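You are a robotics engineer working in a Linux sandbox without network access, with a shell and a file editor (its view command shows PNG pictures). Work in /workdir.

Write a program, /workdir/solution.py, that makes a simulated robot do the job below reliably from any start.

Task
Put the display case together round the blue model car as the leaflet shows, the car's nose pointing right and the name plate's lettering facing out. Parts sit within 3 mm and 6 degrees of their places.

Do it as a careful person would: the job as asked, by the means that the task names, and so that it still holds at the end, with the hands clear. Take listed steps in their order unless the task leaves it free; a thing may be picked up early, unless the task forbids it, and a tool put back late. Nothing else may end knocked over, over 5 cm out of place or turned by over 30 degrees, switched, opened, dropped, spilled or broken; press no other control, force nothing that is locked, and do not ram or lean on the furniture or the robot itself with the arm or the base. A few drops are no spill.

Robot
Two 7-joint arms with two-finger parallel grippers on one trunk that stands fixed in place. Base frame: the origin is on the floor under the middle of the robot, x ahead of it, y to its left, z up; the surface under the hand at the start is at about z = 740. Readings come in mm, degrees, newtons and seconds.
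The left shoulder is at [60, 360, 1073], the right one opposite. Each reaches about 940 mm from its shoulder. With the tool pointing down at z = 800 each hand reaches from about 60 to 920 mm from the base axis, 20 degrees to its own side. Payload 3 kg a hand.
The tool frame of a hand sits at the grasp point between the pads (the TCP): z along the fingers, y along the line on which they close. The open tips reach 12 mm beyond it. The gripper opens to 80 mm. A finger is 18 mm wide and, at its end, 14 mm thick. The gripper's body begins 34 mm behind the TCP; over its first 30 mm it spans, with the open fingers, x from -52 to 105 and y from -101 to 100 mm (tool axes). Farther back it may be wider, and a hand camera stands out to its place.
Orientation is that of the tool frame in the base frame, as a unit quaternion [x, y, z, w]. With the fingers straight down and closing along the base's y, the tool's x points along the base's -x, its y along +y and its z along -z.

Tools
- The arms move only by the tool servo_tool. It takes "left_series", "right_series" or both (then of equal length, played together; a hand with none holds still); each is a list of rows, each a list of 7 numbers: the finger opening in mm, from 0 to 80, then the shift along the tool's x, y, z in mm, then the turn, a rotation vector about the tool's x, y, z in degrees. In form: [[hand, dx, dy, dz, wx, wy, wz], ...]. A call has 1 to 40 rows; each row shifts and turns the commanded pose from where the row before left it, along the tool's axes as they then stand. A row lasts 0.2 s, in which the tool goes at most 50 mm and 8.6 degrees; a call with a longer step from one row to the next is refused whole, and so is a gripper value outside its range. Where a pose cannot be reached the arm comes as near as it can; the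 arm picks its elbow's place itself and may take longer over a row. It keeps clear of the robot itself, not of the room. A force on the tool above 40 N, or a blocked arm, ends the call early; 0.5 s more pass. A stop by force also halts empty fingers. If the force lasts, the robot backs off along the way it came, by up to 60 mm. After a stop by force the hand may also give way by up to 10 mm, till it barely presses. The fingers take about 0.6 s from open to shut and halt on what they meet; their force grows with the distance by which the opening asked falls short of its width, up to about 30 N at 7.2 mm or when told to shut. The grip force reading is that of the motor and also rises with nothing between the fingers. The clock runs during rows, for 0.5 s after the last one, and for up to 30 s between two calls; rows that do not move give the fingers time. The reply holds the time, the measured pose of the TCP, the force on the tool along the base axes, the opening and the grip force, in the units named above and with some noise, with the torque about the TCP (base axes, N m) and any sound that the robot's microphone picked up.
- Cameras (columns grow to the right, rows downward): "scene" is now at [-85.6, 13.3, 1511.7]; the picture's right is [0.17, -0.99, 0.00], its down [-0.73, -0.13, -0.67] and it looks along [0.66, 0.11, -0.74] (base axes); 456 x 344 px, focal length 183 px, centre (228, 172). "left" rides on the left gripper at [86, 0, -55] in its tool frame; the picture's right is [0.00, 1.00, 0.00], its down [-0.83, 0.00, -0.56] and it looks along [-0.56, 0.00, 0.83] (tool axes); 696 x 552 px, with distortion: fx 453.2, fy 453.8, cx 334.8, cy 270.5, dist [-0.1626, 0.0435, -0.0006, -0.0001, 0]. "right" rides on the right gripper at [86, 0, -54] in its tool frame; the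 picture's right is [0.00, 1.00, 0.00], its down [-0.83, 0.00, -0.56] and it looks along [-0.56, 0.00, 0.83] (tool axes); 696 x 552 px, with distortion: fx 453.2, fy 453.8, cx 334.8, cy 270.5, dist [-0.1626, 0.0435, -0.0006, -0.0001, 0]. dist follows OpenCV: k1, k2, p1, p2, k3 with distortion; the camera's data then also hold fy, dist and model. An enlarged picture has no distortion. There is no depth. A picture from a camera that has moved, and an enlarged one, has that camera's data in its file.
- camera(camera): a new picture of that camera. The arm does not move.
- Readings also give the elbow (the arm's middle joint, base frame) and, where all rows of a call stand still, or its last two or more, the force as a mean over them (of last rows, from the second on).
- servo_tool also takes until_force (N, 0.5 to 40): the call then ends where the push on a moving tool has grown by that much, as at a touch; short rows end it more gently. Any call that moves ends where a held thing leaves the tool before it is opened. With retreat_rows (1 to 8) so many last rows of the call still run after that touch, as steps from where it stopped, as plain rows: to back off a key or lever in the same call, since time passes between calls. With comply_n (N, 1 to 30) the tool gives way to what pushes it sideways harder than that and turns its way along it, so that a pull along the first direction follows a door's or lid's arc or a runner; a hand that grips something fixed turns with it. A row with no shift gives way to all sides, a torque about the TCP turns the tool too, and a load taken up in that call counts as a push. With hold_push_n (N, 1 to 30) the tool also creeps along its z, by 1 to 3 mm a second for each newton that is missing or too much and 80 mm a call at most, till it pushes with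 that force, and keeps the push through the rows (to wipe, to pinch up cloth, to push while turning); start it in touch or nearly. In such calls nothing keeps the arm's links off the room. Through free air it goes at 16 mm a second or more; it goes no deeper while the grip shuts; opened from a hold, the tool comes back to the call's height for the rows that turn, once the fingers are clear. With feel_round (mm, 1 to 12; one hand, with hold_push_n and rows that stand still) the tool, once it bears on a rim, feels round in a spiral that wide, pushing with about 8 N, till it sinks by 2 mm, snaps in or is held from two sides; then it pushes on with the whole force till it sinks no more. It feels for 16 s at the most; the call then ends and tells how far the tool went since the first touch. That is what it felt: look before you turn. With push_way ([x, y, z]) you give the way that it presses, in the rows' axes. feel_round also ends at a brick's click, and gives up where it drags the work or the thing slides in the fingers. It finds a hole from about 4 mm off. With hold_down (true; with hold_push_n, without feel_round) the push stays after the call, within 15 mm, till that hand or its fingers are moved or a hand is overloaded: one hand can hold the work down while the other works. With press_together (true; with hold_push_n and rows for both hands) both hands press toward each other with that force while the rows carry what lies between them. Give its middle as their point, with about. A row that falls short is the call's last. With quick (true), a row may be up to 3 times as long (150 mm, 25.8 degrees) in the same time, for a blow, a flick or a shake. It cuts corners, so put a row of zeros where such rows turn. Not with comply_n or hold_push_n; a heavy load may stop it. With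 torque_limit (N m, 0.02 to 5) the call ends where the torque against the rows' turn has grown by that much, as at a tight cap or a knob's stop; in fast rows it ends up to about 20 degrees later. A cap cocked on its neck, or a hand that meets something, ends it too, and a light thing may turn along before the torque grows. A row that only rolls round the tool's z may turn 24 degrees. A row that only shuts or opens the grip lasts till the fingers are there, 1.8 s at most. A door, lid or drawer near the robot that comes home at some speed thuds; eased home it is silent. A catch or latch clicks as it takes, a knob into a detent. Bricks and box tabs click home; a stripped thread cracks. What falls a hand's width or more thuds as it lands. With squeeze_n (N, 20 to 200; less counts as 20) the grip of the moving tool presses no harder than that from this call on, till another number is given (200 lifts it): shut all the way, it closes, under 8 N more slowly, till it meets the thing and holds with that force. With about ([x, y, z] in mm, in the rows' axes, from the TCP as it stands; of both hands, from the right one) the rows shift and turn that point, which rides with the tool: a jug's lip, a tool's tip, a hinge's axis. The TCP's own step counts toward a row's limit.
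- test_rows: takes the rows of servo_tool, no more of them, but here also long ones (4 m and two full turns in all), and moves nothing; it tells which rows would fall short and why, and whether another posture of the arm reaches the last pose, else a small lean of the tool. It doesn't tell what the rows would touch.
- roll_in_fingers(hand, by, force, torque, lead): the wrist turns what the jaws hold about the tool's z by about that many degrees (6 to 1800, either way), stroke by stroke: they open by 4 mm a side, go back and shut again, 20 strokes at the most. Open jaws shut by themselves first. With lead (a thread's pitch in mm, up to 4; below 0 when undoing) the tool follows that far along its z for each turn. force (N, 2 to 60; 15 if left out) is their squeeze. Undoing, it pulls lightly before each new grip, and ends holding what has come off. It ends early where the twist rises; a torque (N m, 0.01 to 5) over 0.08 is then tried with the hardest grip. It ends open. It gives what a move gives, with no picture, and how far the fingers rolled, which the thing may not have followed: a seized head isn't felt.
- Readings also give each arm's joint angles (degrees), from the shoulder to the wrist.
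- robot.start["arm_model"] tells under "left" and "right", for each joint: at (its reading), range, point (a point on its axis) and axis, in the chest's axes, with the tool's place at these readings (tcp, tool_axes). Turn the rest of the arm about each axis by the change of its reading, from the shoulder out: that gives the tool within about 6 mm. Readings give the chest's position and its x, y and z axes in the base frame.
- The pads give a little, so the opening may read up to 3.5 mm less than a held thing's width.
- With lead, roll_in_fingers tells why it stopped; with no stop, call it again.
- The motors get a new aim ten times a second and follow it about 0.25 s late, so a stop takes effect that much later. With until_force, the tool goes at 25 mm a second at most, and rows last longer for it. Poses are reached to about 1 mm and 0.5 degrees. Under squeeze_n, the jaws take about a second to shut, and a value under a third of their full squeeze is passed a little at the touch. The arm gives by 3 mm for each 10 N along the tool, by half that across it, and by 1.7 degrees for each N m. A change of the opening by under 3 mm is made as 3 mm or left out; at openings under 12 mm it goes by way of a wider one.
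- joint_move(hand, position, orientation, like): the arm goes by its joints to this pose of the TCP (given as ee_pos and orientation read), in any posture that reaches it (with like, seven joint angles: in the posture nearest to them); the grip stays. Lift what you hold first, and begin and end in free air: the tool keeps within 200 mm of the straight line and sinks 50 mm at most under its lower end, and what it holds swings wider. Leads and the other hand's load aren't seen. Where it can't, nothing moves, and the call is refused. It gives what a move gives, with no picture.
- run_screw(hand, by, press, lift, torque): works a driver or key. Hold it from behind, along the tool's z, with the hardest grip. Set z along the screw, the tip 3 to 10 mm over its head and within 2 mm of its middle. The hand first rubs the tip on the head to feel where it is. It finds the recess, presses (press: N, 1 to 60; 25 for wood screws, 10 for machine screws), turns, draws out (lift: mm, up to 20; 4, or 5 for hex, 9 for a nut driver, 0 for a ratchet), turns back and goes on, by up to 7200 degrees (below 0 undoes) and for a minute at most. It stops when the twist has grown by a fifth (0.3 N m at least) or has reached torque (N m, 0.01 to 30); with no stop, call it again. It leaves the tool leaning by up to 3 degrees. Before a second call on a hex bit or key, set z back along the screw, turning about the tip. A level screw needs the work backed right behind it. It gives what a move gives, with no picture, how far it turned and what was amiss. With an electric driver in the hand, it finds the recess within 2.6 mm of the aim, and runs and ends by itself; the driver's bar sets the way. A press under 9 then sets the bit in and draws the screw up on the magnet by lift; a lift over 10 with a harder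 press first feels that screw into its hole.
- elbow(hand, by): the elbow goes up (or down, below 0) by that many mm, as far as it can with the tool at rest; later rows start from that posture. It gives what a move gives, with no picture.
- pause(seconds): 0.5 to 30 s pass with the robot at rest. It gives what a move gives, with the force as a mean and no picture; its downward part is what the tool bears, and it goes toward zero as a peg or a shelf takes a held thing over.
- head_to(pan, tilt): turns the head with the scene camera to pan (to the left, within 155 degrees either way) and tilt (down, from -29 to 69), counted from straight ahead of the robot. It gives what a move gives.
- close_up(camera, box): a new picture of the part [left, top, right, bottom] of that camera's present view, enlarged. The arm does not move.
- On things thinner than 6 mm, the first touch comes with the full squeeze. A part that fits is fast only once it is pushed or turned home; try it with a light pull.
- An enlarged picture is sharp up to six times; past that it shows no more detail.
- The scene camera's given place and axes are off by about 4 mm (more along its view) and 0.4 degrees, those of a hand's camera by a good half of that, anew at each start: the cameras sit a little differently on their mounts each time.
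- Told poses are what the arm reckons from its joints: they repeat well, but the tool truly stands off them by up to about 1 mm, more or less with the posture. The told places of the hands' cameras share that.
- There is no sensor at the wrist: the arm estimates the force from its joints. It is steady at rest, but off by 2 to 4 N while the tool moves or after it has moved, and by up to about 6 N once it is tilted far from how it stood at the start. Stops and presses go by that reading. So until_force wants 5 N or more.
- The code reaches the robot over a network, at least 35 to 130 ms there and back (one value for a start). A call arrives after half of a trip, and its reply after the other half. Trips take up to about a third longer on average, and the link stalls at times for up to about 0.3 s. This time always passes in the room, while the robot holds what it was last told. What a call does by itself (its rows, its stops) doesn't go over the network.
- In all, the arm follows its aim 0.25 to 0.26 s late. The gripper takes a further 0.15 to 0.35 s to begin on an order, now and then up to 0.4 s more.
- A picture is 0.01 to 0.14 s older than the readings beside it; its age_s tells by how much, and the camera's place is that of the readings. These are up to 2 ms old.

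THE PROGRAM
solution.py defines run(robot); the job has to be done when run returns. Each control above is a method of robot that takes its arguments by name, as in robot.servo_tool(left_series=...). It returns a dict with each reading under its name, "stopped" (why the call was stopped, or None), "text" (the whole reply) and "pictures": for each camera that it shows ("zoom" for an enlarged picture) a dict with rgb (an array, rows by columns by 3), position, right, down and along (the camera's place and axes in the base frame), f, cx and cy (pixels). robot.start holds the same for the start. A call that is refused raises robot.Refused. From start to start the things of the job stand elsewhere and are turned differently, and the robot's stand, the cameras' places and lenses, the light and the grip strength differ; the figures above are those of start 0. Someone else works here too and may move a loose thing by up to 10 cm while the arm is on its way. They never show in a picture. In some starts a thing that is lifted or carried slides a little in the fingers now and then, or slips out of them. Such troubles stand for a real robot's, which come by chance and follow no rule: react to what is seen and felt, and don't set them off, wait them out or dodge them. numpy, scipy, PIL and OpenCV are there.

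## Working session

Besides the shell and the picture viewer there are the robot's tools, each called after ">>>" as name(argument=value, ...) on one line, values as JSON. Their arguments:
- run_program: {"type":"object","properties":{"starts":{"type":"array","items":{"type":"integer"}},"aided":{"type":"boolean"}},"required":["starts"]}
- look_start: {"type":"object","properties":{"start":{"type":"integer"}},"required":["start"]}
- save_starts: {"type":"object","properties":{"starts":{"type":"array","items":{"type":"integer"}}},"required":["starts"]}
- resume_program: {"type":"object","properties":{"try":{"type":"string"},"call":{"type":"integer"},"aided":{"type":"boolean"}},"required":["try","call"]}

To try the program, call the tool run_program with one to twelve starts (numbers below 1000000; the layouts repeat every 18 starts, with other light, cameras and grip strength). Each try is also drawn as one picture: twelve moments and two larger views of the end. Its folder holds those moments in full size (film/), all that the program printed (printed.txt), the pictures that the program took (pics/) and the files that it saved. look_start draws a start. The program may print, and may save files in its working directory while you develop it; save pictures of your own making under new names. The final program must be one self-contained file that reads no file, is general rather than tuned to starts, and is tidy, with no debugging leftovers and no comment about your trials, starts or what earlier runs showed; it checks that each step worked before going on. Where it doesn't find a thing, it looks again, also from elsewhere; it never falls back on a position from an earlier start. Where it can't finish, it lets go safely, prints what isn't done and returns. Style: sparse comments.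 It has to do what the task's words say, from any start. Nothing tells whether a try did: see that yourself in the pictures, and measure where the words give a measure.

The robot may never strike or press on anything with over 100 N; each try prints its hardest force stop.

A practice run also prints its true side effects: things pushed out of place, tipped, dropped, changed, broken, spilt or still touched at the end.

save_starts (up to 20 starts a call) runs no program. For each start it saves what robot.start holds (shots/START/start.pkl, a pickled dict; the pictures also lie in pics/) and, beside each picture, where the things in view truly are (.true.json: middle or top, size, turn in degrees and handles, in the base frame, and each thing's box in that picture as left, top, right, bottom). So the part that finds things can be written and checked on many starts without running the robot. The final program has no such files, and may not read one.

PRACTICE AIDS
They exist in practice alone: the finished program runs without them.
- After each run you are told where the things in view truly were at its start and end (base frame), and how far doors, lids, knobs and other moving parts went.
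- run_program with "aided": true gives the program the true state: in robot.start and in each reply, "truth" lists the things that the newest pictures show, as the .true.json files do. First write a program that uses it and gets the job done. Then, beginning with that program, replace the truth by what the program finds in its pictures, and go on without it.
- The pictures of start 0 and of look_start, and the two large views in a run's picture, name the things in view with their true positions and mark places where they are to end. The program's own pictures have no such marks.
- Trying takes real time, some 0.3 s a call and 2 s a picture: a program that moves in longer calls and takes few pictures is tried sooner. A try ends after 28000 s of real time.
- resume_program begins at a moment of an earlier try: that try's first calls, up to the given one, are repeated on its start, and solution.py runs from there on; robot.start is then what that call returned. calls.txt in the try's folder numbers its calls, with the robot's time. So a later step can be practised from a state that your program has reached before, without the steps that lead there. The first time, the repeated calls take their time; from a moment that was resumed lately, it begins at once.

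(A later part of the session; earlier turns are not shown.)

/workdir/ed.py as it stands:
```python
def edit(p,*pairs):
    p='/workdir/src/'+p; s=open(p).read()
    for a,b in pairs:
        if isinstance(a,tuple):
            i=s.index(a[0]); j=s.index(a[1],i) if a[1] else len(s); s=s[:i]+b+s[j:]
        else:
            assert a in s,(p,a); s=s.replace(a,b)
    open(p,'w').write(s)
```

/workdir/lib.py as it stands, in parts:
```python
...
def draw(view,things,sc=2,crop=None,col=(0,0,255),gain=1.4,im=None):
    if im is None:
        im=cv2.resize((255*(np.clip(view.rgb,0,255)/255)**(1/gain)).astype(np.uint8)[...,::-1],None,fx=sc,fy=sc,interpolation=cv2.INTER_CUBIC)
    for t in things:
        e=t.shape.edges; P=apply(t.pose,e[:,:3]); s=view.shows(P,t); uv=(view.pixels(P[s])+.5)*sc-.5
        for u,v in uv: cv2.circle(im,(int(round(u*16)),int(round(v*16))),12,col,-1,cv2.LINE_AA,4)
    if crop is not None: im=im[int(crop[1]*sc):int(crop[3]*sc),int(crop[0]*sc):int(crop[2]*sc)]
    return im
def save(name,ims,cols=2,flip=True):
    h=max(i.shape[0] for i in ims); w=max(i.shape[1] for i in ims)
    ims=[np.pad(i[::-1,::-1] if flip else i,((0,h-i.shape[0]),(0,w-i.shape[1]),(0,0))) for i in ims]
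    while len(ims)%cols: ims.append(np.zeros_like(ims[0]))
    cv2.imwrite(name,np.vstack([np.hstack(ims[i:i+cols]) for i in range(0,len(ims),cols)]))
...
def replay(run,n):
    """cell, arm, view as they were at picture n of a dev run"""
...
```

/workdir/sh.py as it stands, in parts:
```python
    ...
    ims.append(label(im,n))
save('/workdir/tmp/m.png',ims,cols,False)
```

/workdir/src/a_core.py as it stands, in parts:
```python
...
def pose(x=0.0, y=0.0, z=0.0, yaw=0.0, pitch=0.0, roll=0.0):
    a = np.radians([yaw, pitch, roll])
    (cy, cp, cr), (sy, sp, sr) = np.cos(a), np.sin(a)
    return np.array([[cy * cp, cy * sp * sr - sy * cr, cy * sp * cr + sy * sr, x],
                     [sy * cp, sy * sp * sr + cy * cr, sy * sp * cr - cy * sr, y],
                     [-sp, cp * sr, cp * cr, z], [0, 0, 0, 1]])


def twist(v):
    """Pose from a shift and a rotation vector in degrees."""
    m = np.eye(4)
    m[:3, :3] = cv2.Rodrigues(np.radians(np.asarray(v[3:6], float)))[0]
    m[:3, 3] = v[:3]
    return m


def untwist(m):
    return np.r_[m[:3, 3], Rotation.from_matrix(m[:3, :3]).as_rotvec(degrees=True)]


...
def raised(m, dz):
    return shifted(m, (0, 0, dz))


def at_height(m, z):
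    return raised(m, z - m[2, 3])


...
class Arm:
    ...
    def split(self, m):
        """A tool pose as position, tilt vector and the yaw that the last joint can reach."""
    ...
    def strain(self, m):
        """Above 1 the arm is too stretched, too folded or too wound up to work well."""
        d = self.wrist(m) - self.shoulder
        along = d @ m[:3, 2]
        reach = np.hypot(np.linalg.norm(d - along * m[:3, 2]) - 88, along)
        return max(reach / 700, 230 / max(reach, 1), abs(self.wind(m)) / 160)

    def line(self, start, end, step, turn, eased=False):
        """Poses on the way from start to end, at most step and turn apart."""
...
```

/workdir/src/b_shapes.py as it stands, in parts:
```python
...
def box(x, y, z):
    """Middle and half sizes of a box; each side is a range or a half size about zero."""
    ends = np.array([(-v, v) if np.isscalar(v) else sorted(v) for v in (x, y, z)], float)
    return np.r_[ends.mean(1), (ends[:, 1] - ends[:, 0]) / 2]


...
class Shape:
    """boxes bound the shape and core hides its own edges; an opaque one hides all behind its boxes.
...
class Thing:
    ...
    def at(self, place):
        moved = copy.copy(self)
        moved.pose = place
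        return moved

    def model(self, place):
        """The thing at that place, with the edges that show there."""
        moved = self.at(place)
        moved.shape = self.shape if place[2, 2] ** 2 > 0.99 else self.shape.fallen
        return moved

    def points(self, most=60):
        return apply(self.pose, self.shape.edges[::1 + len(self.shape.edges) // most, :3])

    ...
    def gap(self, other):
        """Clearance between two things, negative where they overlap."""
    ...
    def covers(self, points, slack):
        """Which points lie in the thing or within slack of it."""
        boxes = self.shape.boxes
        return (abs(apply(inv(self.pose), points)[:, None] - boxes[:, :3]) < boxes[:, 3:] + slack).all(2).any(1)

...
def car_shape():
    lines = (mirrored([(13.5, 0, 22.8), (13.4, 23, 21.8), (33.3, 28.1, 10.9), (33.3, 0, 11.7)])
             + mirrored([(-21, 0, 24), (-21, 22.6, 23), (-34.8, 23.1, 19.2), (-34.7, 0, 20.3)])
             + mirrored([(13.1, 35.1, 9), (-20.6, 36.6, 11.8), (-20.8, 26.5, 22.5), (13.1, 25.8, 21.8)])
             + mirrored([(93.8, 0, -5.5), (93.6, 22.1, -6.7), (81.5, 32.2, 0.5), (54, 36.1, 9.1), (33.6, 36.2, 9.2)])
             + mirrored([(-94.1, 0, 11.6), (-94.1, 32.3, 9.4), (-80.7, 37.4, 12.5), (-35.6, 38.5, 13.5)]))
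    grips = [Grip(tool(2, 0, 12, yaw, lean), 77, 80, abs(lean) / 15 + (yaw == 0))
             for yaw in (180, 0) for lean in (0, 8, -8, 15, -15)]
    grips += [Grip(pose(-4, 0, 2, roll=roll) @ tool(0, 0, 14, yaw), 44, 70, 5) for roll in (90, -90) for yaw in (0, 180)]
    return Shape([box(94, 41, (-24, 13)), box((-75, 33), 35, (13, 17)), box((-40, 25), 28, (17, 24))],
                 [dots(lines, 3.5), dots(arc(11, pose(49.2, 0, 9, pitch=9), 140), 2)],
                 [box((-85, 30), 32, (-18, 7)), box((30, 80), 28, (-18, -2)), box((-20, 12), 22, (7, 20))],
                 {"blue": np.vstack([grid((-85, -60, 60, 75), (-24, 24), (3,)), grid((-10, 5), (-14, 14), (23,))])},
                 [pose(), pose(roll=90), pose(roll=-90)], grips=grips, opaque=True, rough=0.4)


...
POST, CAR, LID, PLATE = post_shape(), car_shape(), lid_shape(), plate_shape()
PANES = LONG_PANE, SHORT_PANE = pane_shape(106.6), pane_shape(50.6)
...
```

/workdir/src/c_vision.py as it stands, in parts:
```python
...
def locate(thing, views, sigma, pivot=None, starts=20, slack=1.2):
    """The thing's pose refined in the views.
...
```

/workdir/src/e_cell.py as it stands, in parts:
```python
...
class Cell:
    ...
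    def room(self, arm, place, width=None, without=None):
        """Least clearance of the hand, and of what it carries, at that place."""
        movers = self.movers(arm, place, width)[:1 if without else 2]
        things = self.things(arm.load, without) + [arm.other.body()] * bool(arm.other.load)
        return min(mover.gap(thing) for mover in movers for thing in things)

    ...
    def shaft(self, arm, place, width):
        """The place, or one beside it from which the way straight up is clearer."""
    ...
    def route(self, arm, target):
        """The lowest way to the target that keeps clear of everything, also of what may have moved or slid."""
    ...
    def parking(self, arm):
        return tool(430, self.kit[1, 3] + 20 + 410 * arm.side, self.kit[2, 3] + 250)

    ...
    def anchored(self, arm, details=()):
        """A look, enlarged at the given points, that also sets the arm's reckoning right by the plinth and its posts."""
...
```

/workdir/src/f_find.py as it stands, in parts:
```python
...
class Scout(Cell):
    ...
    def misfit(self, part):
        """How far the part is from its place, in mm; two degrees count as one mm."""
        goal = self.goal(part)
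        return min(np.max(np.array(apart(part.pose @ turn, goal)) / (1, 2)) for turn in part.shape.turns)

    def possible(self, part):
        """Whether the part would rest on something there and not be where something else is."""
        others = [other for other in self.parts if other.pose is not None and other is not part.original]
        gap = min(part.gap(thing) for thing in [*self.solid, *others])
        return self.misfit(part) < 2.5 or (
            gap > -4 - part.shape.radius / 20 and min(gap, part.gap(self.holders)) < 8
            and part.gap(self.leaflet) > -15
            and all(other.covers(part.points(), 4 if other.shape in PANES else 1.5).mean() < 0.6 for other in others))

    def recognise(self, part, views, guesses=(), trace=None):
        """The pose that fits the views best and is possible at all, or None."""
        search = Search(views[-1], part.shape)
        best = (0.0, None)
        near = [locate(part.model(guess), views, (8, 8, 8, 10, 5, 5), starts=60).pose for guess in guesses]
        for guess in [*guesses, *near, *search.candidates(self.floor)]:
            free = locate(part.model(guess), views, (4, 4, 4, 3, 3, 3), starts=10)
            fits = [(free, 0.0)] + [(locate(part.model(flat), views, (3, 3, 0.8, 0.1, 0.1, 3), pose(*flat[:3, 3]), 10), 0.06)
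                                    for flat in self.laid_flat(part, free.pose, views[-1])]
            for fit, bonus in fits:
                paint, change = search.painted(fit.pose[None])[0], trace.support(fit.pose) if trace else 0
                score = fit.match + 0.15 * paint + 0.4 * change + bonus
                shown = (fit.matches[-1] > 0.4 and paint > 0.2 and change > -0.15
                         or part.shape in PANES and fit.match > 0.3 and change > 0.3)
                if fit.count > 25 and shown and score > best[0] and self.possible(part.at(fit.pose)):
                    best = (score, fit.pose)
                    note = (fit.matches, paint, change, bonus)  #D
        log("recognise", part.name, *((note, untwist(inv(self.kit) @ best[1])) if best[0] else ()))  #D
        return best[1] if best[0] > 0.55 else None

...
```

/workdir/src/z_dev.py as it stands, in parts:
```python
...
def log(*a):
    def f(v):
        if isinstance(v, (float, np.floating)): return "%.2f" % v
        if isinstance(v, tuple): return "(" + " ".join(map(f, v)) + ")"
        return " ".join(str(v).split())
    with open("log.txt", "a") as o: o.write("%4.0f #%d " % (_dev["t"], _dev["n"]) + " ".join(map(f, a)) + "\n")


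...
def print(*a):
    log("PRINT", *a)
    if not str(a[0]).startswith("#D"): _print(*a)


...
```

```bash
cd /workdir; cat t38.py; cat > tmp/e2.py <<'EOF'
from ed import edit
edit('b_shapes.py',
('''    return Shape([box(94, 41, (-24, 13)), box((-75, 33), 35, (13, 17)), box((-40, 25), 28, (17, 24))],
''','''    return Shape([box((-94, 80), 41, (-24, 6)), box((80, 94), 36, (-24, 0)), box((-94, 62), 41, (6, 13)),
                  box((-75, 33), 35, (13, 17)), box((-40, 25), 28, (17, 24))],
'''))
edit('f_find.py',
(("        gap = min(part.gap(thing) for thing in [*self.solid, *others])","    def recognise"),
'''        gap = min(part.gap(thing) for thing in [*self.solid, *others])
        beneath = min((part.at(raised(part.pose, 10)).gap(other) for other in others if other.shape is CAR), default=0)
        return self.misfit(part) < 2.5 or (
            min(gap, beneath) > -4 - part.shape.radius / 20 and min(gap, part.gap(self.holders)) < 8
            and part.gap(self.leaflet) > -15
            and all(other.covers(part.points(), 4 if other.shape in PANES else 1.5).mean() < 0.6 for other in others))

'''))
EOF
python tmp/e2.py; time python t38.py 040_start1 040_start4 2>&1 | tail -30 | cut -c1-220
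```

```text
# offline: replay trace + confirm for the pane finds of runs, against the truth
from t35 import *
import lib
for run in sys.argv[1:]:
    L=[l.split() for l in open(f'/workdir/runs/{run}/log.txt')]
    for name,r0,a0 in finds(run):
        if 'pane' not in name and not os.environ.get('ALL'): continue
        try: c,part,tr=setup(run,r0,a0)
        except Exception as e: print(run,name,'skip',e); continue
        end=min([int(w[1][1:]) for w in L if w[2:3]==['FOUND'] and int(w[1][1:])>a0]+[a0+6]); V=[]; gs=[tr.guesses[0]]; out=[]; t0=time.time()
        for n in range(a0+3,end+1):
            c2,arm=replay(run,n); V.append(quiet(c2.anchored,arm))
            p=quiet(c.recognise,part,(tr.views if part.shape in PANES else [])+V[-2:],gs,tr)
            if p is None: out.append('None'); continue
            gs=[p]; key=part.name.replace('corner ','').replace('name ','').split()[0]
            T=[t for t in c2.d['truth'] or [] if key in t['name']]
            out.append('%.0f'%min([np.linalg.norm(t['centre']-p[:3,3]) for t in T]+[999]))
        print(run,name,a0,(inv(c.kit)@gs[0])[:3,3].round(),'err',*out,'cpu %.0f'%(time.time()-t0),flush=True)
040_start1 long pane 84 [  15. -109.   65.] err 1 2 cpu 4
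040_start1 long pane 126 [ -13. -123.   32.] err 1 1 cpu 4
040_start1 short pane 197 [ 15. -93.  23.] err 1 1 2 2 cpu 7
040_start1 short pane 237 [143. 184.  12.] err 1 2 cpu 3
040_start4 long pane 97 [ 54. -62.  26.] err 1 2 2 2 cpu 8
040_start4 long pane 120 [  30. -236.   -7.] err 1 2 cpu 4
real	1m6.130s
user	1m43.796s
sys	0m1.847s
```

```bash
cd /workdir; grep -E "PRINT|FOUND|recognise|trace" runs/040_start1/log.txt | awk '$2>"#145"' | grep -E "#1[4-8][0-9] " | cut -c1-170 | head -40; cat > tmp/t.py <<'EOF'
from lib import *
V=[]
for n in (171,172,173):
    c,arm=replay('040_start1',n); V.append(c.anchored(arm))
print([(t['name'],(t['centre']-c.kit[:3,3]).round(),t['tilt']) for t in c.d['truth'] if 'pane' in t['name']])
part=[p for p in c.parts if p.pose is None][0]; print(part.name)
for k in (0,1,2):
    p=c.recognise(part,V[max(0,k-1):k+1],[c.kit@pose(30,-82,24,60,roll=80)])
EOF
python tmp/t.py
```

```text
 811 #148 PRINT the long pane did not go home
 876 #162 PRINT the grip on the long pane failed
 893 #165 trace long pane 0.48 [ 32.7 -86.36 23.07 65.27 -67.51 -111.06]
 902 #166 recognise long pane ([0. 0.3 0.04 0.49] 0.42 -0.13 0.06) [-172.38 167.53 2.03 0. 0.01 -89.3 ]
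 910 #167 recognise long pane
 917 #168 recognise long pane
 925 #169 recognise long pane
 930 #170 recognise long pane
 933 #171 recognise long pane
 936 #172 recognise long pane ([0.44] 0.48 0.43 0.06) [ 15.54 -90.94 1.57 76.98 55.63 55.63]
 942 #173 recognise long pane ([0.2 0.51] 0.49 0.47 0.06) [ 29.59 -77.69 1.38 79.77 49.54 49.55]
 942 #173 FOUND long pane [ 30. -78. 1.] tilt 90 true 80 err [ -0.3 6.5 -23. ]
 971 #178 PRINT the grip on the long pane failed
 986 #181 trace long pane 0.41 [ 35.36 -82.13 28.01 105.94 49.25 63.3 ]
 993 #182 recognise long pane
1001 #183 recognise long pane
1008 #184 recognise long pane
1008 #184 trace long pane 0.46 [ 31.06 -81.25 22.53 70.62 -79.05 -103.75]
1012 #185 recognise long pane
1018 #186 recognise long pane
1023 #187 recognise long pane
1028 #188 recognise long pane
1033 #189 recognise long pane ([0.73] 0.53 -0.02 0.00) [-46.51 22.47 35.35 -5.96 -1.08 -88.5 ]
anchor right 525 0.4386312364371485 [-0.47 -2.53 -0.2   0.23  0.48  0.04] [0.48 0.61 0.68]
anchor right 221 0.5609067934806949 [ 0.29 -1.31 -0.38  0.11  0.05  0.53] [0.73 1.   0.86]
anchor right 533 0.5621399395958755 [-0.76  0.11  0.3   0.5   0.4   0.14] [0.07 0.13 0.14]
[('long clear pane', array([ 30., -84.,  24.]), 80), ('long clear pane', array([-44.,   1.,  34.]), 0), ('short clear pane', array([145., 185.,  12.]), 0), ('short clear pane', array([145., 145.,  12.]), 0)]
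long pane
recognise long pane (array([0.47]), np.float64(0.8916154861450195), 0, 0.0) [109.22  23.07   5.38  73.47  69.34  57.27]
recognise long pane
recognise long pane
```

```bash
cd /workdir; cat > tmp/t.py <<'EOF'
from lib import *
import lib
lib.log=lambda *a:0
V=[]
for n in (166,167,168,172,173,182,183,184):
    c,arm=replay('040_start1',n); v=c.anchored(arm); V.append(v)
    part=c.parts[5] if c.parts[5].pose is None else c.parts[6]
    g=c.kit@twist([32.7,-86.36,23.07,65.27,-67.51,-111.06])
    f=locate(part.model(g),V[-2:],(8,8,8,10,5,5),starts=60); f=locate(part.model(f.pose),V[-2:],(4,4,4,3,3,3),starts=10)
    p=part.at(f.pose)
    print(n,f.matches,untwist(inv(c.kit)@f.pose),c.possible(p),[(t.name if hasattr(t,'name') else '',round(p.gap(t),1)) for t in [*c.solid,*c.parts] if t.pose is not None and p.gap(t)<5], p.at(raised(p.pose,10)).gap(c.parts[4]))
ims=[]
for v in V[3:7]: ims.append(draw(v,[part.model(f.pose)],1))
save('tmp/m.png',ims,2)
print([t for t in c.d['truth'] if 'long' in t['name']][0])
EOF
python tmp/t.py
```

```text
166 [0.66] [  29.48  -83.25   25.34   68.34  -72.27 -107.94] True [('', np.float64(2.4)), ('', np.float64(4.1)), ('corner post', np.float64(-0.8)), ('car', np.float64(-5.4))] 3.787915587674968
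167 [0.64 0.57] [  29.04  -83.26   24.56   67.95  -71.29 -108.59] True [('', np.float64(0.7)), ('', np.float64(3.6)), ('corner post', np.float64(-0.4)), ('car', np.float64(-5.7))] 3.4830549872365992
168 [0.57 0.67] [  29.2   -83.21   24.91   67.69  -70.67 -108.83] True [('', np.float64(0.7)), ('', np.float64(4.0)), ('corner post', np.float64(-0.4)), ('car', np.float64(-5.2))] 3.9524066332131707
172 [0.65 0.58] [  28.72  -83.85   24.75   67.58  -70.32 -109.  ] True [('', np.float64(0.3)), ('', np.float64(3.9)), ('corner post', np.float64(-0.3)), ('car', np.float64(-5.2))] 3.9446290110249347
173 [0.61 0.61] [  29.18  -83.65   24.83   67.21  -69.94 -109.36] True [('', np.float64(0.1)), ('', np.float64(3.6)), ('corner post', np.float64(-0.5)), ('car', np.float64(-5.3))] 3.7792891235902815
182 [0.64 0.32] [  28.68  -82.55   24.63   66.56  -68.56 -109.21] True [('', np.float64(-0.1)), ('', np.float64(2.6)), ('corner post', np.float64(0.5)), ('car', np.float64(-6.4))] 2.7205071584784832
183 [0.61 0.51] [  29.69  -82.41   24.06   70.09  -68.29 -106.06] True [('', np.float64(-0.5)), ('', np.float64(2.7)), ('corner post', np.float64(-1.0)), ('car', np.float64(-6.5))] 2.68458952707806
184 [0.5  0.68] [  29.39  -83.21   25.17   70.22  -67.54 -106.5 ] True [('', np.float64(-0.4)), ('', np.float64(3.5)), ('corner post', np.float64(-1.0)), ('car', np.float64(-5.3))] 3.78293123204606
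{'name': 'long clear pane', 'centre': [487.0, 32.0, 796.0], 'size': [213.0, 3.0, 68.0], 'yaw': 66.0, 'tilt': 82, 'foot_top_z': [750.0, 843.0]}
```

View /workdir/tmp/m.png

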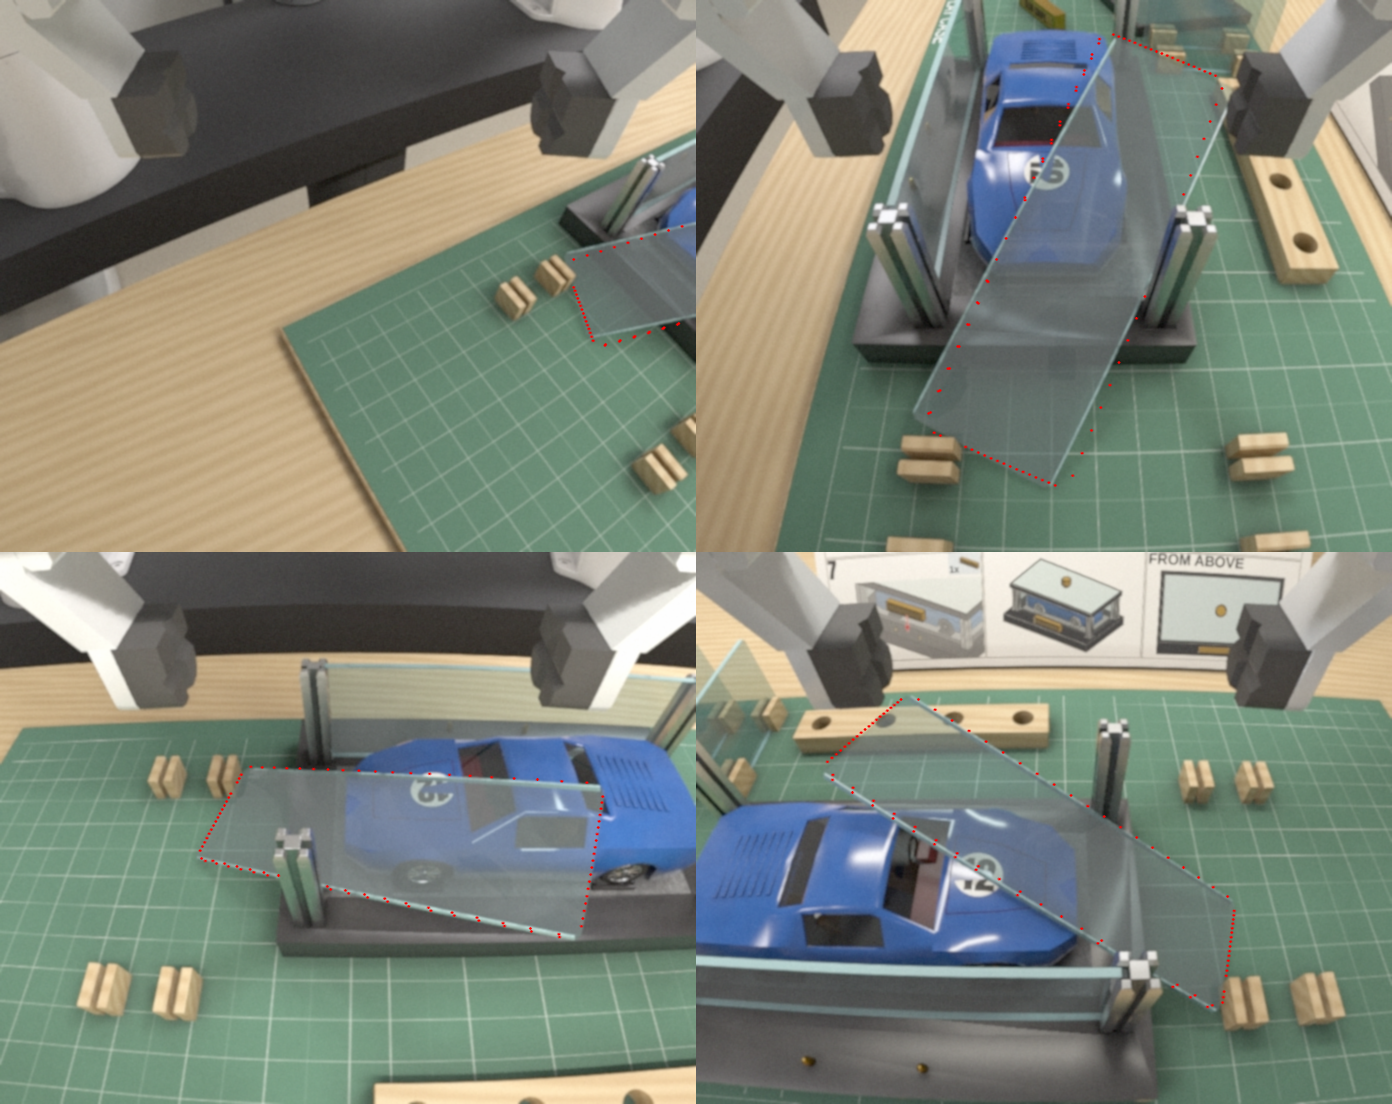

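```bash
cd /workdir; awk '{n=substr($2,2)+0; if ($1 ~ /^[0-9]+$/ && n>=128 && n<=163) print}' runs/040_start1/log.txt | grep -v anchor | cut -c1-200
```

```text
 692 #128 trace long pane 0.54 [ -14.73 -123.9 35.86 31.26 -49.84 -144.51]
 700 #129 track 0.38 [-3.02 1.51 -0.16 -0. 0. 0.01]
 700 #129 recognise long pane ([0.59 0.72 0.56 0.52] 0.85 0.56 0.00) [ -13.54 -123.75 32.33 28.43 -37.57 -147.02]
 706 #130 recognise long pane ([0.6 0.72 0.53 0.53 0.5 ] 0.98 0.54 0.00) [ -13.12 -122.54 31.68 28.71 -38.18 -147.02]
 706 #130 FOUND long pane [ -13. -123. 32.] tilt 35 true 35 err [-0. 0.6 0.3]
 706 #130 plan long pane right 0.42 2.60 [379.81 -31.57 806.37 -22.4 -27. -0. 26.71] [-65. 0. 22. 0. 0. 0.]
 712 #131 track 0.47 [-2.37 1.55 0.5 -0.02 -0.02 -0. ]
 723 #133 track 0.51 [-2.23 -0.09 3.49 0.02 0.06 -0.11]
 729 #134 track 0.65 [-2.02 -4.7 0.47 0. -0. 0.17]
 729 #134 PRINT the plinth has moved
 732 #135 track 0.55 [ 0.03 6.12 -0.17 0. 0. -0.13]
 743 #137 trace long pane 0.36 [ -16.56 -124.57 30.43 -30.78 -18.21 24.97]
 750 #138 track 0.41 [-11.84 -0.35 -0.08 -0.02 -0. 0.01]
 750 #138 recognise long pane ([0.7 0.53 0.55] 0.90 0.27 0.00) [ -14.24 -123.58 31.35 -27.86 -21.55 26.1 ]
 757 #139 track 0.64 [ 0.72 -1.53 -0.31 0.01 0. 0.03]
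 757 #139 recognise long pane ([0.71 0.55 0.56 0.71] 0.49 0.26 0.00) [ -13.33 -123.64 31.21 -27.88 -21.57 26.07]
 757 #139 FOUND long pane [ -13. -124. 31.] tilt 35 true 35 err [-0.2 -0.5 -0.1]
 757 #139 plan long pane left 0.43 2.60 [ 379.75 -33.08 805.6 -21.89 -27.23 -0. -153.05] [65. 0. 22. 0. 0. 0.]
 757 #139 follow right 8 -7.47 17.28 1 [ 30.3 5.2 16.5 135.1 -2. 40. 78.3]
 761 #139 !! joint_move right None [] [406.7 10.3 933.5] [ 19.2 5.5 27.6 135. -3.7 40.2 79.4]
 775 #142 follow left 7 -643.22 52.09 4 [ 18.2 14.9 19.8 117.1 -6.6 49. -138.5]
 776 #142 !! joint_move left None [] [527.9 3.6 960.6] [ -1.7 18.5 40.9 116.7 -15.6 50.2 -132.2]
 778 #142 !! joint_move left None [] [528.6 4.5 961.2] [ -18.6 26.4 59.8 116. -28.5 53.3 -123.7]
 780 #143 pick long pane left 19 [0.9] [ 0.5 -0.98 0.17 0.06 0.1 0.25]
 782 #144 pick long pane left 37 [0.9 0.89] [ 0.03 -0.01 -0.08 0.01 -0.13 0.04]
 786 #144 grip 2.70 [-0.34 -0.32 -0.05 0.01 -0.11 -0.12]
 793 #144 follow right 10 -5.98 103.22 4 [ 8.9 -26.4 4.1 153.1 2. 53. 11.6]
 795 #144 !! joint_move right None [] [ 430. -275.3 1021.6] [ -9.9 -28.3 22.8 152.8 12.8 54.1 3. ]
 796 #144 !! joint_move right None [] [ 430.2 -274.8 1021.8] [-28.8 -34.2 41.1 151.9 25.7 57.8 -7.1]
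 799 #148 inspect long pane 140 [0.69 0.51 0.77 0.4 ] [ 0. 0.74 -0.99 0. -0.76 0.04] [0.21 0.01 0.59] 
 802 #148 hover [0.39 0.08 0.68]
 808 #148 down True 9.14 [-1.09 -0.58 9.14 0.02 0.61 0.15] [-0.8 0.3 1.1]
 811 #148 PRINT the long pane did not go home
 818 #152 inspect long pane 117 [0.67 0.51 0.9 0.8 ] [ 1.25 -0.38 0.16 -0.13 20.08 -0.17] [ 0.57 -0.34 1.39] SLID
 822 #156 inspect long pane 127 [0.76 0.52 0.92 0.67] [-0.38 0.4 0.73 0.01 0.11 -0.07] [0.36 0.16 1.28] 
 825 #156 hover [0.81 1.16 0.28]
 825 #156 hover [0.41 0.45 0.57]
 831 #156 down True -0.21 [-0.06 0.01 -0.21 -0.16 0.14 -0.06] [-1.4 0.4 1.3]
 836 #157 check 34 0.85 [-0.37 0.01 -0.99 0.36 -0.14 0.02] 1.06
 836 #157 plan long pane right 1.16 6.00 [ 366.46 -133.75 764.41 0.02 -0. 0. -0.24] [-95. 0. 13. 90. 0. -0.]
 843 #157 follow right 9 -42.47 20.65 2 [ 12.9 -75.9 44.3 147.6 41.3 79.6 5.4]
 844 #157 !! joint_move right None [] [ 160.2 -27.3 1166.5] [ 10.5 -78. 44.8 147.2 43.2 81.6 3.6]
 846 #158 follow right 9 -231.54 25.98 4 [-51.4 -33.8 92. 130.3 42. 56.5 -15.4]
 848 #158 !! joint_move right None [] [426.9 -3.4 966.1] [-52.1 -50.8 88.2 128.3 56.8 68.4 -24.6]
 849 #158 !! joint_move right None [] [426.8 -3.4 966.2] [-54.3 -73.1 82.4 126.6 71.8 85.8 -31.5]
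 853 #159 follow right 7 -313.94 21.80 3 [ -72. -58.7 88.3 125.8 63.1 73.5 -134.3]
 854 #159 !! joint_move right None [] [ 526.1 -122.6 959.6] [ -72.3 -64.6 86.5 125.4 67.2 78.2 -136. ]
 855 #159 !! joint_move right None [] [ 525.9 -122.3 959.2] [ -75.2 -85.1 79.8 124.1 80.1 95.7 -140.1]
 864 #161 pick long pane right 72 [0.43] [-4.02 5.08 -0.18 -0.01 -0.04 0.19]
 866 #162 pick long pane right 113 [0.45 0.52] [-0.18 0.3 -0.01 -0.01 -0.02 0.06]
 870 #162 touch [-0.35 -0.33 1.88 0.03 -0.13 0.2 ]
 873 #162 grip 59.10 [-0.35 -0.13 1.98 0.03 -0.13 0.2 ]
 876 #162 PRINT the grip on the long pane failed
 876 #162 follow right 9 -284.95 17.52 1 [-45.5 -79.6 100.1 151.2 93.8 75.9 -16.2]
 877 #162 !! joint_move right None [] [ 363.1 -129.5 811.3] [-44.5 -85.2 99.6 151.4 96.2 81. -15.8]
 880 #163 follow right 22 -321.99 22.23 1 [-56.9 -80. 81.9 119.3 76.9 92.1 32.7]
 881 #163 !! joint_move right None [] [425.8 45.5 963.9] [-57.7 -85.6 79.6 119.3 80.7 96.8 31.7]
```

```bash
cd /workdir; grep -E "PRINT|FOUND" runs/040_start15/log.txt | cut -c1-150; echo; grep -E "PRINT|FOUND" runs/040_start9/log.txt | cut -c1-150
```

```text
  17 #4 FOUND car [ 33. -300. 2.] tilt 0 true 0 err [ 0.4 -0.2 0.3]
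  27 #6 FOUND lid [-18. 271. -6.] tilt 0 true 0 err [ 1.1 -0.8 0.7]
  37 #8 FOUND name plate [-76. 166. -13.] tilt 0 true 0 err [ 0.9 -0.4 0.4]
 156 #30 PRINT INJECT corner post 8 [680.4 151.6 952.7]
 156 #30 PRINT the corner post slipped from the fingers
 182 #35 FOUND corner post [140. 56. -0.] tilt 68 true 68 err [ 1.6 -1.2 -0. ]
 319 #60 FOUND corner post [131. 38. -4.] tilt 72 true 72 err [ 1.1 -1.4 -1.5]
 412 #75 PRINT INJECT car 9 [ 680.7 -112.2 926.4]
 412 #75 PRINT the car slipped from the fingers
 437 #80 FOUND car [ 9. -439. -8.] tilt 0 true 0 err [ 0.3 -0.2 0.5]
 512 #93 PRINT INJECT long pane 4 [ 691.4 -107.3 947.8]
 512 #93 PRINT the long pane slipped from the fingers
 536 #98 FOUND long pane [ 32. -174. 12.] tilt 0 true 0 err [0.1 0.2 0.5]
 620 #113 PRINT INJECT long pane 6 [ 679.6 -120.2 946.3]
 620 #113 PRINT the long pane slipped from the fingers
 647 #118 FOUND long pane [ 33. -254. -10.] tilt 74 true 106 err [ 0.4 -0.3 1. ]
 686 #123 PRINT the grip on the long pane failed
 712 #128 FOUND long pane [ 42. -262. -19.] tilt 90 true 90 err [10. 0.4 2. ]
 742 #133 PRINT the long pane slipped from the fingers
 768 #138 FOUND long pane [ 42. -263. -19.] tilt 90 true 90 err [10.6 -0.4 2.2]
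 845 #150 PRINT the long pane did not go home
 873 #159 PRINT no clear way for the left hand
 873 #159 PRINT no clear way for the left hand
 873 #159 PRINT no clear way for the left hand
 873 #159 PRINT no clear way for the left hand
 873 #159 PRINT no clear way for the left hand
 873 #159 PRINT no clear way for the left hand
 873 #159 PRINT FAILURE the long pane could not be brought to its place
 904 #164 PRINT INJECT short pane 9 [719.3 51.2 946.6]
 904 #164 PRINT the short pane slipped from the fingers
 933 #169 FOUND short pane [247. -43. -18.] tilt 84 true 97 err [-0.3 -0.8 1.9]
 985 #179 PRINT FAILURE no way to take hold of the short pane
1010 #184 PRINT the lid slipped from the fingers
1035 #189 FOUND lid [-18. 271. -5.] tilt 0 true 0 err [ 1.3 -0.6 0.7]
1065 #194 PRINT INJECT lid 5 [641.4 312.5 918.7]
1065 #194 PRINT the lid slipped from the fingers
1091 #199 FOUND lid [-16. 271. -6.] tilt 0 true 0 err [ 0.8 -0.6 0.5]
1198 #215 PRINT Not done: long pane, short pane

  20 #4 FOUND car [ 4. -380. -3.] tilt 5 true 5 err [-0.9 -0.6 -0.3]
  30 #6 FOUND lid [ 4. 333. -8.] tilt 5 true 5 err [ 0.9 -0.8 -0.1]
  39 #8 FOUND name plate [-64. 178. -13.] tilt 0 true 0 err [ 0.2 0.2 -0.2]
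  80 #13 PRINT INJECT name plate 4 [345.1 164.1 833.7]
  80 #13 PRINT the name plate slipped from the fingers
 101 #18 FOUND name plate [-72. 172. -13.] tilt 0 true 0 err [ 0.1 -0.5 0. ]
 182 #30 PRINT INJECT corner post 6 [601.7 109. 931.8]
 182 #30 PRINT the corner post slipped from the fingers
 206 #35 FOUND corner post [157. 90. 21.] tilt 0 true 0 err [-0.5 -0.5 0.1]
 331 #57 PRINT INJECT corner post 7 [585.7 -61.5 892.1]
 331 #57 PRINT the corner post slipped from the fingers
 355 #62 FOUND corner post [150. -64. 38.] tilt 0 true 0 err [ 0.1 -1.1 0.6]
 438 #77 PRINT INJECT corner post 11 [412.7 -94.9 951.8]
 438 #77 PRINT the corner post slipped from the fingers
 466 #82 FOUND corner post [ 4. -147. -15.] tilt 90 true 90 err [-0. 0.1 -0.4]
 520 #87 FOUND corner post [ 6. -149. -15.] tilt 90 true 90 err [-0.6 0.4 -0.6]
 567 #92 FOUND corner post [ 36. -149. -15.] tilt 90 true 90 err [-0.3 0.3 -0.5]
 641 #100 FOUND corner post [-108. -138. -15.] tilt 77 true 77 err [-0.1 0.5 -0.3]
 745 #115 PRINT INJECT car 11 [ 464.1 -243.9 925.2]
 745 #115 PRINT the car slipped from the fingers
 777 #120 FOUND car [ 4. -299. 2.] tilt 0 true 0 err [-0.5 0.4 -0.2]
 877 #141 PRINT the long pane did not go home
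 956 #159 PRINT the long pane did not go home
1022 #173 PRINT INJECT short pane 5 [586. 128.8 947.2]
1022 #173 PRINT the short pane slipped from the fingers
1045 #178 FOUND short pane [149. 145. 12.] tilt 0 true 0 err [ 0.6 0.1 -0.3]
1125 #193 PRINT INJECT short pane 4 [593.6 195.7 946.4]
1125 #193 PRINT the short pane slipped from the fingers
1154 #198 FOUND short pane [147. 185. 12.] tilt 0 true 0 err [ 0.6 0.3 -0.6]
1247 #213 PRINT INJECT lid 10 [465. 182.7 917.9]
1247 #213 PRINT the lid slipped from the fingers
1274 #218 FOUND lid [ 4. 226. 7.] tilt 6 true 6 err [0.7 0.5 0.9]
1372 #233 PRINT The display case is complete.
```

```bash
cd /workdir; cat > lg.sh <<'EOF'
#!/bin/bash
# lg.sh RUN from to [width]
awk -v a=$2 -v b=$3 '{n=substr($2,2)+0; if ($1 ~ /^[0-9]+$/ && n>=a && n<=b) print}' /workdir/runs/$1/log.txt | grep -v -E "${V:-joint_move|follow}" | cut -c1-${4:-190}
EOF
chmod +x lg.sh; ./lg.sh 040_start9 130 168; echo; V="anchor|joint_move|follow" ./lg.sh 040_start15 138 160
```

```text
 836 #130 anchor right 431 0.73 [ 1.3 -0.26 -0.42 0.04 -0.04 -0.03] [0.19 0.11 0.3 ]
 843 #131 anchor right 446 0.72 [ 1.3 -2.59 -1.38 -0.08 -0.05 0.02] [0.39 0.12 0.44]
 851 #132 anchor right 324 0.83 [ 0.62 -0.05 -0.36 0.05 -0.06 -0.09] [0.12 0.1 0.16]
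 851 #132 pick long pane right 72 [0.81] [ 0.25 0.35 0.27 -0.09 0.05 0.06]
 853 #133 pick long pane right 112 [0.81 0.61] [ 0.06 0.12 -0.2 -0.06 -0.03 -0. ]
 857 #133 grip 3.00 [ 0.2 -0. -0.14 0.25 -0.19 0.16]
 868 #134 anchor right 278 0.59 [-2.56 1.92 -3.19 -0.12 -0.11 0. ] [0.14 0.47 0.37]
 868 #137 anchor left 930 0.70 [ 0.67 0.72 -0.76 0.11 -0.14 -0.02] [0.09 0.2 0.2 ]
 868 #137 inspect long pane 123 [0.91 0.74 0.87 0.82] [ 0.08 0.8 4.57 -0.16 0.36 0.01] [-0.25 -0.08 -0.23] SLID
 870 #138 anchor right 291 0.56 [-1.7 3.18 -1.25 -0.27 -0.2 0.23] [0.11 0.42 0.35]
 870 #141 anchor left 973 0.70 [ 0.01 -0.06 -0.04 -0.02 -0. -0.02] [0.08 0.18 0.19]
 870 #141 inspect long pane 128 [0.76 0.8 0.82 0.89] [-1.08 0.35 2.3 -0.19 0.46 -0.08] [-0.16 1.18 -0.53] 
 872 #141 hover [0.25 0.27 0.92]
 875 #141 down True 55.92 [ 0.23 -0.83 55.92 -0.15 -0.7 0.2 ] [ 0. 0.6 -1.7]
 877 #141 PRINT the long pane did not go home
 884 #142 anchor right 300 0.70 [-0.5 -1.48 -0.39 -0.18 -0.17 -0.01] [0.1 0.35 0.34]
 884 #145 anchor left 935 0.77 [ 0.75 0.05 -0.77 0.05 -0.1 -0.04] [0.1 0.19 0.25]
 884 #145 inspect long pane 109 [0.65 0.62 0.9 0.4 ] [ 1.63 -0.2 -6.84 0.1 -5.19 0.08] [ 0.14 -0.39 0.71] SLID
 888 #146 anchor right 281 0.65 [ 0.19 -0.63 0.33 -0.13 0.01 0.06] [0.1 0.42 0.32]
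 888 #149 anchor left 867 0.80 [-0.07 0.17 0.22 0.03 -0.02 0.02] [0.1 0.17 0.25]
 888 #149 inspect long pane 92 [0.64 0.69 0.83 0.92] [ 1.47 -0.05 1.25 0.01 -0.1 0.08] [ 0.05 -0.44 0.31] 
 892 #149 hover [0.88 0.19 0.43]
 892 #149 hover [0.55 0.19 0.03]
 899 #149 down True -0.48 [-0.21 0.17 -0.48 -0. 0. 0.17] [1.8 1.5 1.1]
 904 #150 anchor right 216 0.65 [-0.02 -0.78 0.52 0.04 0.06 -0.01] [0.07 0.78 0.37]
 904 #150 check 50 0.88 [ 0.3 0. -0.69 0.12 0.1 0.13] 0.75
 904 #150 plan long pane right 0.85 0.00 [ 489.86 -199.8 805.62 -0. -0. -0. -0.04] [ 0. 0. 22. 0. 0. 0.]
 910 #151 anchor right 706 0.70 [-0.64 -1.38 -0.39 -0.09 -0.03 -0.02] [0.12 0.15 0.23]
 914 #152 anchor right 375 0.77 [ 1.08 -0.17 -0.25 0.07 0.02 -0.06] [0.29 0.15 0.37]
 921 #153 anchor right 419 0.74 [ 1.08 -2.58 -1.34 -0.03 -0.02 -0.02] [0.35 0.17 0.42]
 927 #154 anchor right 132 0.81 [ 0.43 -0.3 0.11 0.05 -0.04 -0.11] [0.23 0.31 0.69]
 927 #154 pick long pane right 72 [0.81] [ 0.57 0.37 -0.17 -0.02 0.07 0.1 ]
 930 #155 pick long pane right 112 [0.81 0.65] [ 0.05 0.23 -0.2 -0.02 -0.02 -0. ]
 934 #155 grip 3.00 [ 0.12 0.48 -0.11 0.36 0.32 -0.05]
 947 #156 anchor right 232 0.65 [-0.65 -2.14 -0.55 -0.12 -0.11 0.08] [0.11 0.41 0.28]
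 947 #159 anchor left 1238 0.72 [ 0.55 -0.82 -0.42 0.01 -0.08 -0.04] [0.12 0.08 0.18]
 947 #159 inspect long pane 150 [0.65 0.68 0.8 0.76] [-0.05 0.63 0.4 0.03 -0.15 0.11] [0.08 0.04 0.42] 
 950 #159 hover [0.58 0.62 0.41]
 954 #159 down True 40.33 [ 0.71 -0. 40.33 -0.24 0.22 0.26] [ 0.6 0.8 -1.8]
 956 #159 PRINT the long pane did not go home
 967 #160 anchor right 276 0.58 [-0.61 -2.09 -0.49 -0.15 -0.05 0.03] [0.12 0.46 0.28]
 967 #163 anchor left 1243 0.70 [ 0.69 -1.02 -0.26 -0.02 -0.14 -0.06] [0.12 0.08 0.19]
 967 #163 inspect long pane 156 [0.79 0.73 0.69 0.74] [ 2.2 0.15 -0.96 0.01 15.86 -0.09] [ 0.24 -0.2 0.84] SLID
 971 #164 anchor right 187 0.65 [-0.3 -0.54 0.85 -0.08 -0.03 0.04] [0.18 0.58 0.28]
 971 #167 anchor left 1269 0.70 [ 0.03 0.04 -0.25 -0.03 0.04 -0. ] [0.12 0.08 0.18]
 971 #167 inspect long pane 157 [0.52 0.71 0.66 0.79] [ 0.39 0.16 -0.48 -0.24 0.07 -0.07] [ 0.22 -0.28 0.87] 
 974 #167 hover [0.78 0.27 0.48]
 975 #167 hover [0.93 0.29 0.63]
 976 #167 hover [0.9 0.49 0.43]
 983 #167 down True 0.42 [ 0.04 -0. 0.42 0.24 -0.21 0.15] [ 0.6 0.7 -2. ]
 988 #168 anchor right 212 0.58 [ 0.63 0.86 0.63 0.06 -0.1 -0.09] [0.08 0.59 0.26]
 988 #168 check 52 0.91 [-0.19 0.01 -1.01 0.41 -0.07 0.06] 1.03
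 988 #168 plan short pane left 0.78 0.00 [602.12 160.12 805.62 -0. -0. -0. -0.04] [ 0. 0. 22. 0. 0. 0.]

 768 #138 recognise long pane ([0.26 0.31 0.37 0.71 0.72] 0.77 0.79 0.06) [ 41.54 -262.94 -19.03 2.66 -126.15 -126.17]
 768 #138 FOUND long pane [ 42. -263. -19.] tilt 90 true 90 err [10.6 -0.4 2.2]
 768 #138 plan long pane right 0.85 4.00 [ 663.61 -199.74 766.12 0.01 -0.1 0. 2.19] [-35. -0. 13. 90. 0. -0.]
 788 #142 pick long pane right 80 [0.74] [-0.42 -0.96 -0.6 0.05 -0.11 -0. ]
 790 #143 pick long pane right 138 [0.73 0.8 ] [ 0.05 0.1 -0.45 0.09 -0.14 0.01]
 794 #143 touch [-0.39 -0.29 2.22 0.15 0.01 0.13]
 796 #143 grip 67.10 [-0. 0.03 2.12 0.15 0.01 -0.44]
 803 #143 meeting right [409.89 -17.31 972.94 45.76 15.65 0. 6.65] [470.11 17.31 971.48 -45.76 15.65 0. 8.35] [ 57.2 -2. -24.5 141.8 67.2 51. -24.5] 1.53
 809 #145 pick long pane left 44 [0.65] [-0.43 0.62 -1.41 -0.86 2.46 1.34]
 810 #146 pick long pane left 100 [0.66 0.6 ] [-0.16 -0.23 -0.42 0.28 0.23 -0.19]
 814 #146 grip 3.10 [-0.2 0.24 -0.22 0.01 0.02 -0.04]
 834 #150 inspect long pane 152 [0.86 0.72 0.7 0.64] [ 1.06 0.22 -2.61 0.07 -1.02 0.04] [0.17 0.02 0.51] 
 837 #150 hover [0.59 0.37 1.43]
 842 #150 down True 19.75 [-0.42 -0.32 19.75 -0.12 0.69 -0.11] [ 1.1 -1.4 0.2]
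 845 #150 PRINT the long pane did not go home
 858 #154 inspect long pane 143 [0.7 0.76 0.9 0.47] [ 1.27 0.57 0.52 0.01 20.28 0. ] [0.17 0.17 0.31] SLID
 862 #158 inspect long pane 139 [0.76 0.77 0.85 0.8 ] [-0.56 0.13 0.28 0.15 -0.17 0.06] [-0.41 0.4 -0.12] 
 865 #158 hover [0.4 0.52 1.02]
 868 #158 down True -0.12 [-0.06 -0.05 -0.12 0.02 0.23 -0.2 ] [-1.3 1.5 0.7]
 873 #159 check 60 0.88 [ 0.92 0.04 -1.12 0.13 -1.61 0.2 ] 229.81
 873 #159 plan long pane right 0.71 0.00 [ 690.47 -150.45 805.08 0.14 -1.61 0. 0.08] [ 0. 0. 22. 0. 0. 0.]
 873 #159 PRINT no clear way for the left hand
 873 #159 plan long pane right 0.71 0.00 [ 690.47 -150.45 805.08 0.14 -1.61 0. 0.08] [ 0. 0. 22. 0. 0. 0.]
 873 #159 PRINT no clear way for the left hand
 873 #159 plan long pane right 0.71 0.00 [ 690.47 -150.45 805.08 0.14 -1.61 0. 0.08] [ 0. 0. 22. 0. 0. 0.]
 873 #159 PRINT no clear way for the left hand
 873 #159 plan long pane right 0.71 0.00 [ 690.47 -150.45 805.08 0.14 -1.61 0. 0.08] [ 0. 0. 22. 0. 0. 0.]
 873 #159 PRINT no clear way for the left hand
 873 #159 plan long pane right 0.71 0.00 [ 690.47 -150.45 805.08 0.14 -1.61 0. 0.08] [ 0. 0. 22. 0. 0. 0.]
 873 #159 PRINT no clear way for the left hand
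 873 #159 plan long pane right 0.71 0.00 [ 690.47 -150.45 805.08 0.14 -1.61 0. 0.08] [ 0. 0. 22. 0. 0. 0.]
 873 #159 PRINT no clear way for the left hand
 873 #159 PRINT FAILURE the long pane could not be brought to its place
 873 #159 plan short pane left 1.02 0.73 [802.94 209.32 806.21 -0.05 -22. -0. -0.12] [ 8.24 0. 20.4 0. 22. 0. ]
```

```bash
cd /workdir; cat > tmp/t.py <<'EOF'
from lib import *
c,arm=replay('040_start15',159)
c.parts[5].pose=c.kit@c.parts[5].home
print(arm.name,arm.split(arm.aim),arm.strain(arm.aim),c.room(arm,arm.aim), c.kit[:3,3])
for dz in (0,20,40,60,80,100,140): 
    m=raised(arm.aim,dz); o=at_height(c.parking(arm),m[2,3]); print(dz,round(arm.strain(m),3),round(arm.strain(o),3),round(c.room(arm,m),1),round(min(c.room(arm,k) for k in arm.line(m,o,20,10)),1))
print(arm.split(c.parking(arm)))
EOF
python tmp/t.py
```

```text
left [ 662.62 -149.67  853.57   -0.25    3.86    0.   -179.67] 1.0166580458397065 22.60851323249446 [657.63  64.63 772.21]
0 1.017 0.752 22.6 1.1
20 1.017 0.752 39.9 18.5
40 1.018 0.749 45.5 38.5
60 1.019 0.743 62.8 40.9
80 1.022 0.734 74.7 40.3
100 1.025 0.723 40.8 40.6
140 1.034 0.694 59.7 41.6
[ 430.    494.63 1022.21    0.     -0.      0.      0.  ]
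```

```bash
cd /workdir; cat > tmp/t.py <<'EOF'
from lib import *
c,arm=replay('040_start15',159)
c.anchored(arm)
print([(p.name,None if p.pose is None else untwist(inv(c.kit)@p.pose).round()) for p in c.parts[5:7]])
print([arm.split(m).round() for m in c.route(arm,c.parking(arm))])
EOF
python tmp/t.py; ./lg.sh 040_start15 158 161 | cut -c1-200 | uniq | tail -12
```

```text
anchor left 133 0.8878246503283277 [-0.42  0.7  -0.11  0.01 -0.03  0.  ] [0.78 0.49 0.72]
[('long pane', array([ 64.,   0.,  34.,  -0.,  -0., -90.])), ('long pane', array([  33., -215.,   12.,    0.,    0.,  180.]))]
 873 #159 plan long pane right 0.71 0.00 [ 690.47 -150.45 805.08 0.14 -1.61 0. 0.08] [ 0. 0. 22. 0. 0. 0.]
 873 #159 PRINT no clear way for the left hand
 873 #159 plan long pane right 0.71 0.00 [ 690.47 -150.45 805.08 0.14 -1.61 0. 0.08] [ 0. 0. 22. 0. 0. 0.]
 873 #159 PRINT no clear way for the left hand
 873 #159 plan long pane right 0.71 0.00 [ 690.47 -150.45 805.08 0.14 -1.61 0. 0.08] [ 0. 0. 22. 0. 0. 0.]
 873 #159 PRINT no clear way for the left hand
 873 #159 plan long pane right 0.71 0.00 [ 690.47 -150.45 805.08 0.14 -1.61 0. 0.08] [ 0. 0. 22. 0. 0. 0.]
 873 #159 PRINT no clear way for the left hand
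 873 #159 PRINT FAILURE the long pane could not be brought to its place
 873 #159 plan short pane left 1.02 0.73 [802.94 209.32 806.21 -0.05 -22. -0. -0.12] [ 8.24 0. 20.4 0. 22. 0. ]
 882 #160 anchor left 718 0.68 [ 0.26 -0. -1.02 0.2 -0.06 0.14] [0.07 0.09 0.18]
 886 #161 anchor left 554 0.70 [-0.51 0.53 -0.15 0.17 -0.02 0.14] [0.08 0.11 0.24]Traceback (most recent call last):
  File "/workdir/tmp/t.py", line 5, in <module>
    print([arm.split(m).round() for m in c.route(arm,c.parking(arm))])
                                         ~~~~~~~^^^^^^^^^^^^^^^^^^^^
  File "/workdir/src/e_cell.py", line 116, in route
    raise Trouble(f"no clear way for the {arm.name} hand")
lib.Trouble: no clear way for the left hand
```

```bash
cd /workdir; cat >> tmp/t.py <<'EOF'
EOF
cat > tmp/t.py <<'EOF'
from lib import *
c,arm=replay('040_start15',159)
c.anchored(arm)
start,target=arm.aim,c.parking(arm); width=80
leave,enter=c.shaft(arm,start,width),c.shaft(arm,target,width)
print(arm.split(start),arm.split(leave),arm.split(enter),arm.strain(start))
for z in max(start[2,3],target[2,3])+np.arange(0,100,20):
    up,over=at_height(leave,z),at_height(enter,z)
    print(z,arm.strain(up),arm.strain(over),min(c.room(arm,k) for k in arm.line(up,over,20,10)))
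EOF
python tmp/t.py
```

```text
anchor left 133 0.8878246503283277 [-0.42  0.7  -0.11  0.01 -0.03  0.  ] [0.78 0.49 0.72]
[ 663.08 -150.36  853.67   -0.26    3.89    0.   -179.67] [ 663.08 -150.36  853.67   -0.26    3.89    0.   -179.67] [ 430.    494.63 1022.21    0.     -0.      0.      0.  ] 1.017892031281963
1022.2130769228494 1.0431895153803472 0.6698074180685766 41.59582539050738
1042.2130769228493 1.0498215435304377 0.6516864400106406 40.119984751512824
1062.2130769228493 1.057184197747196 0.6330339320783491 40.08266659248225
1082.2130769228493 1.06526232806964 0.6141375095708357 43.11029941083852
1102.2130769228493 1.0740397900713001 0.5952370503407964 40.27040731978546
```

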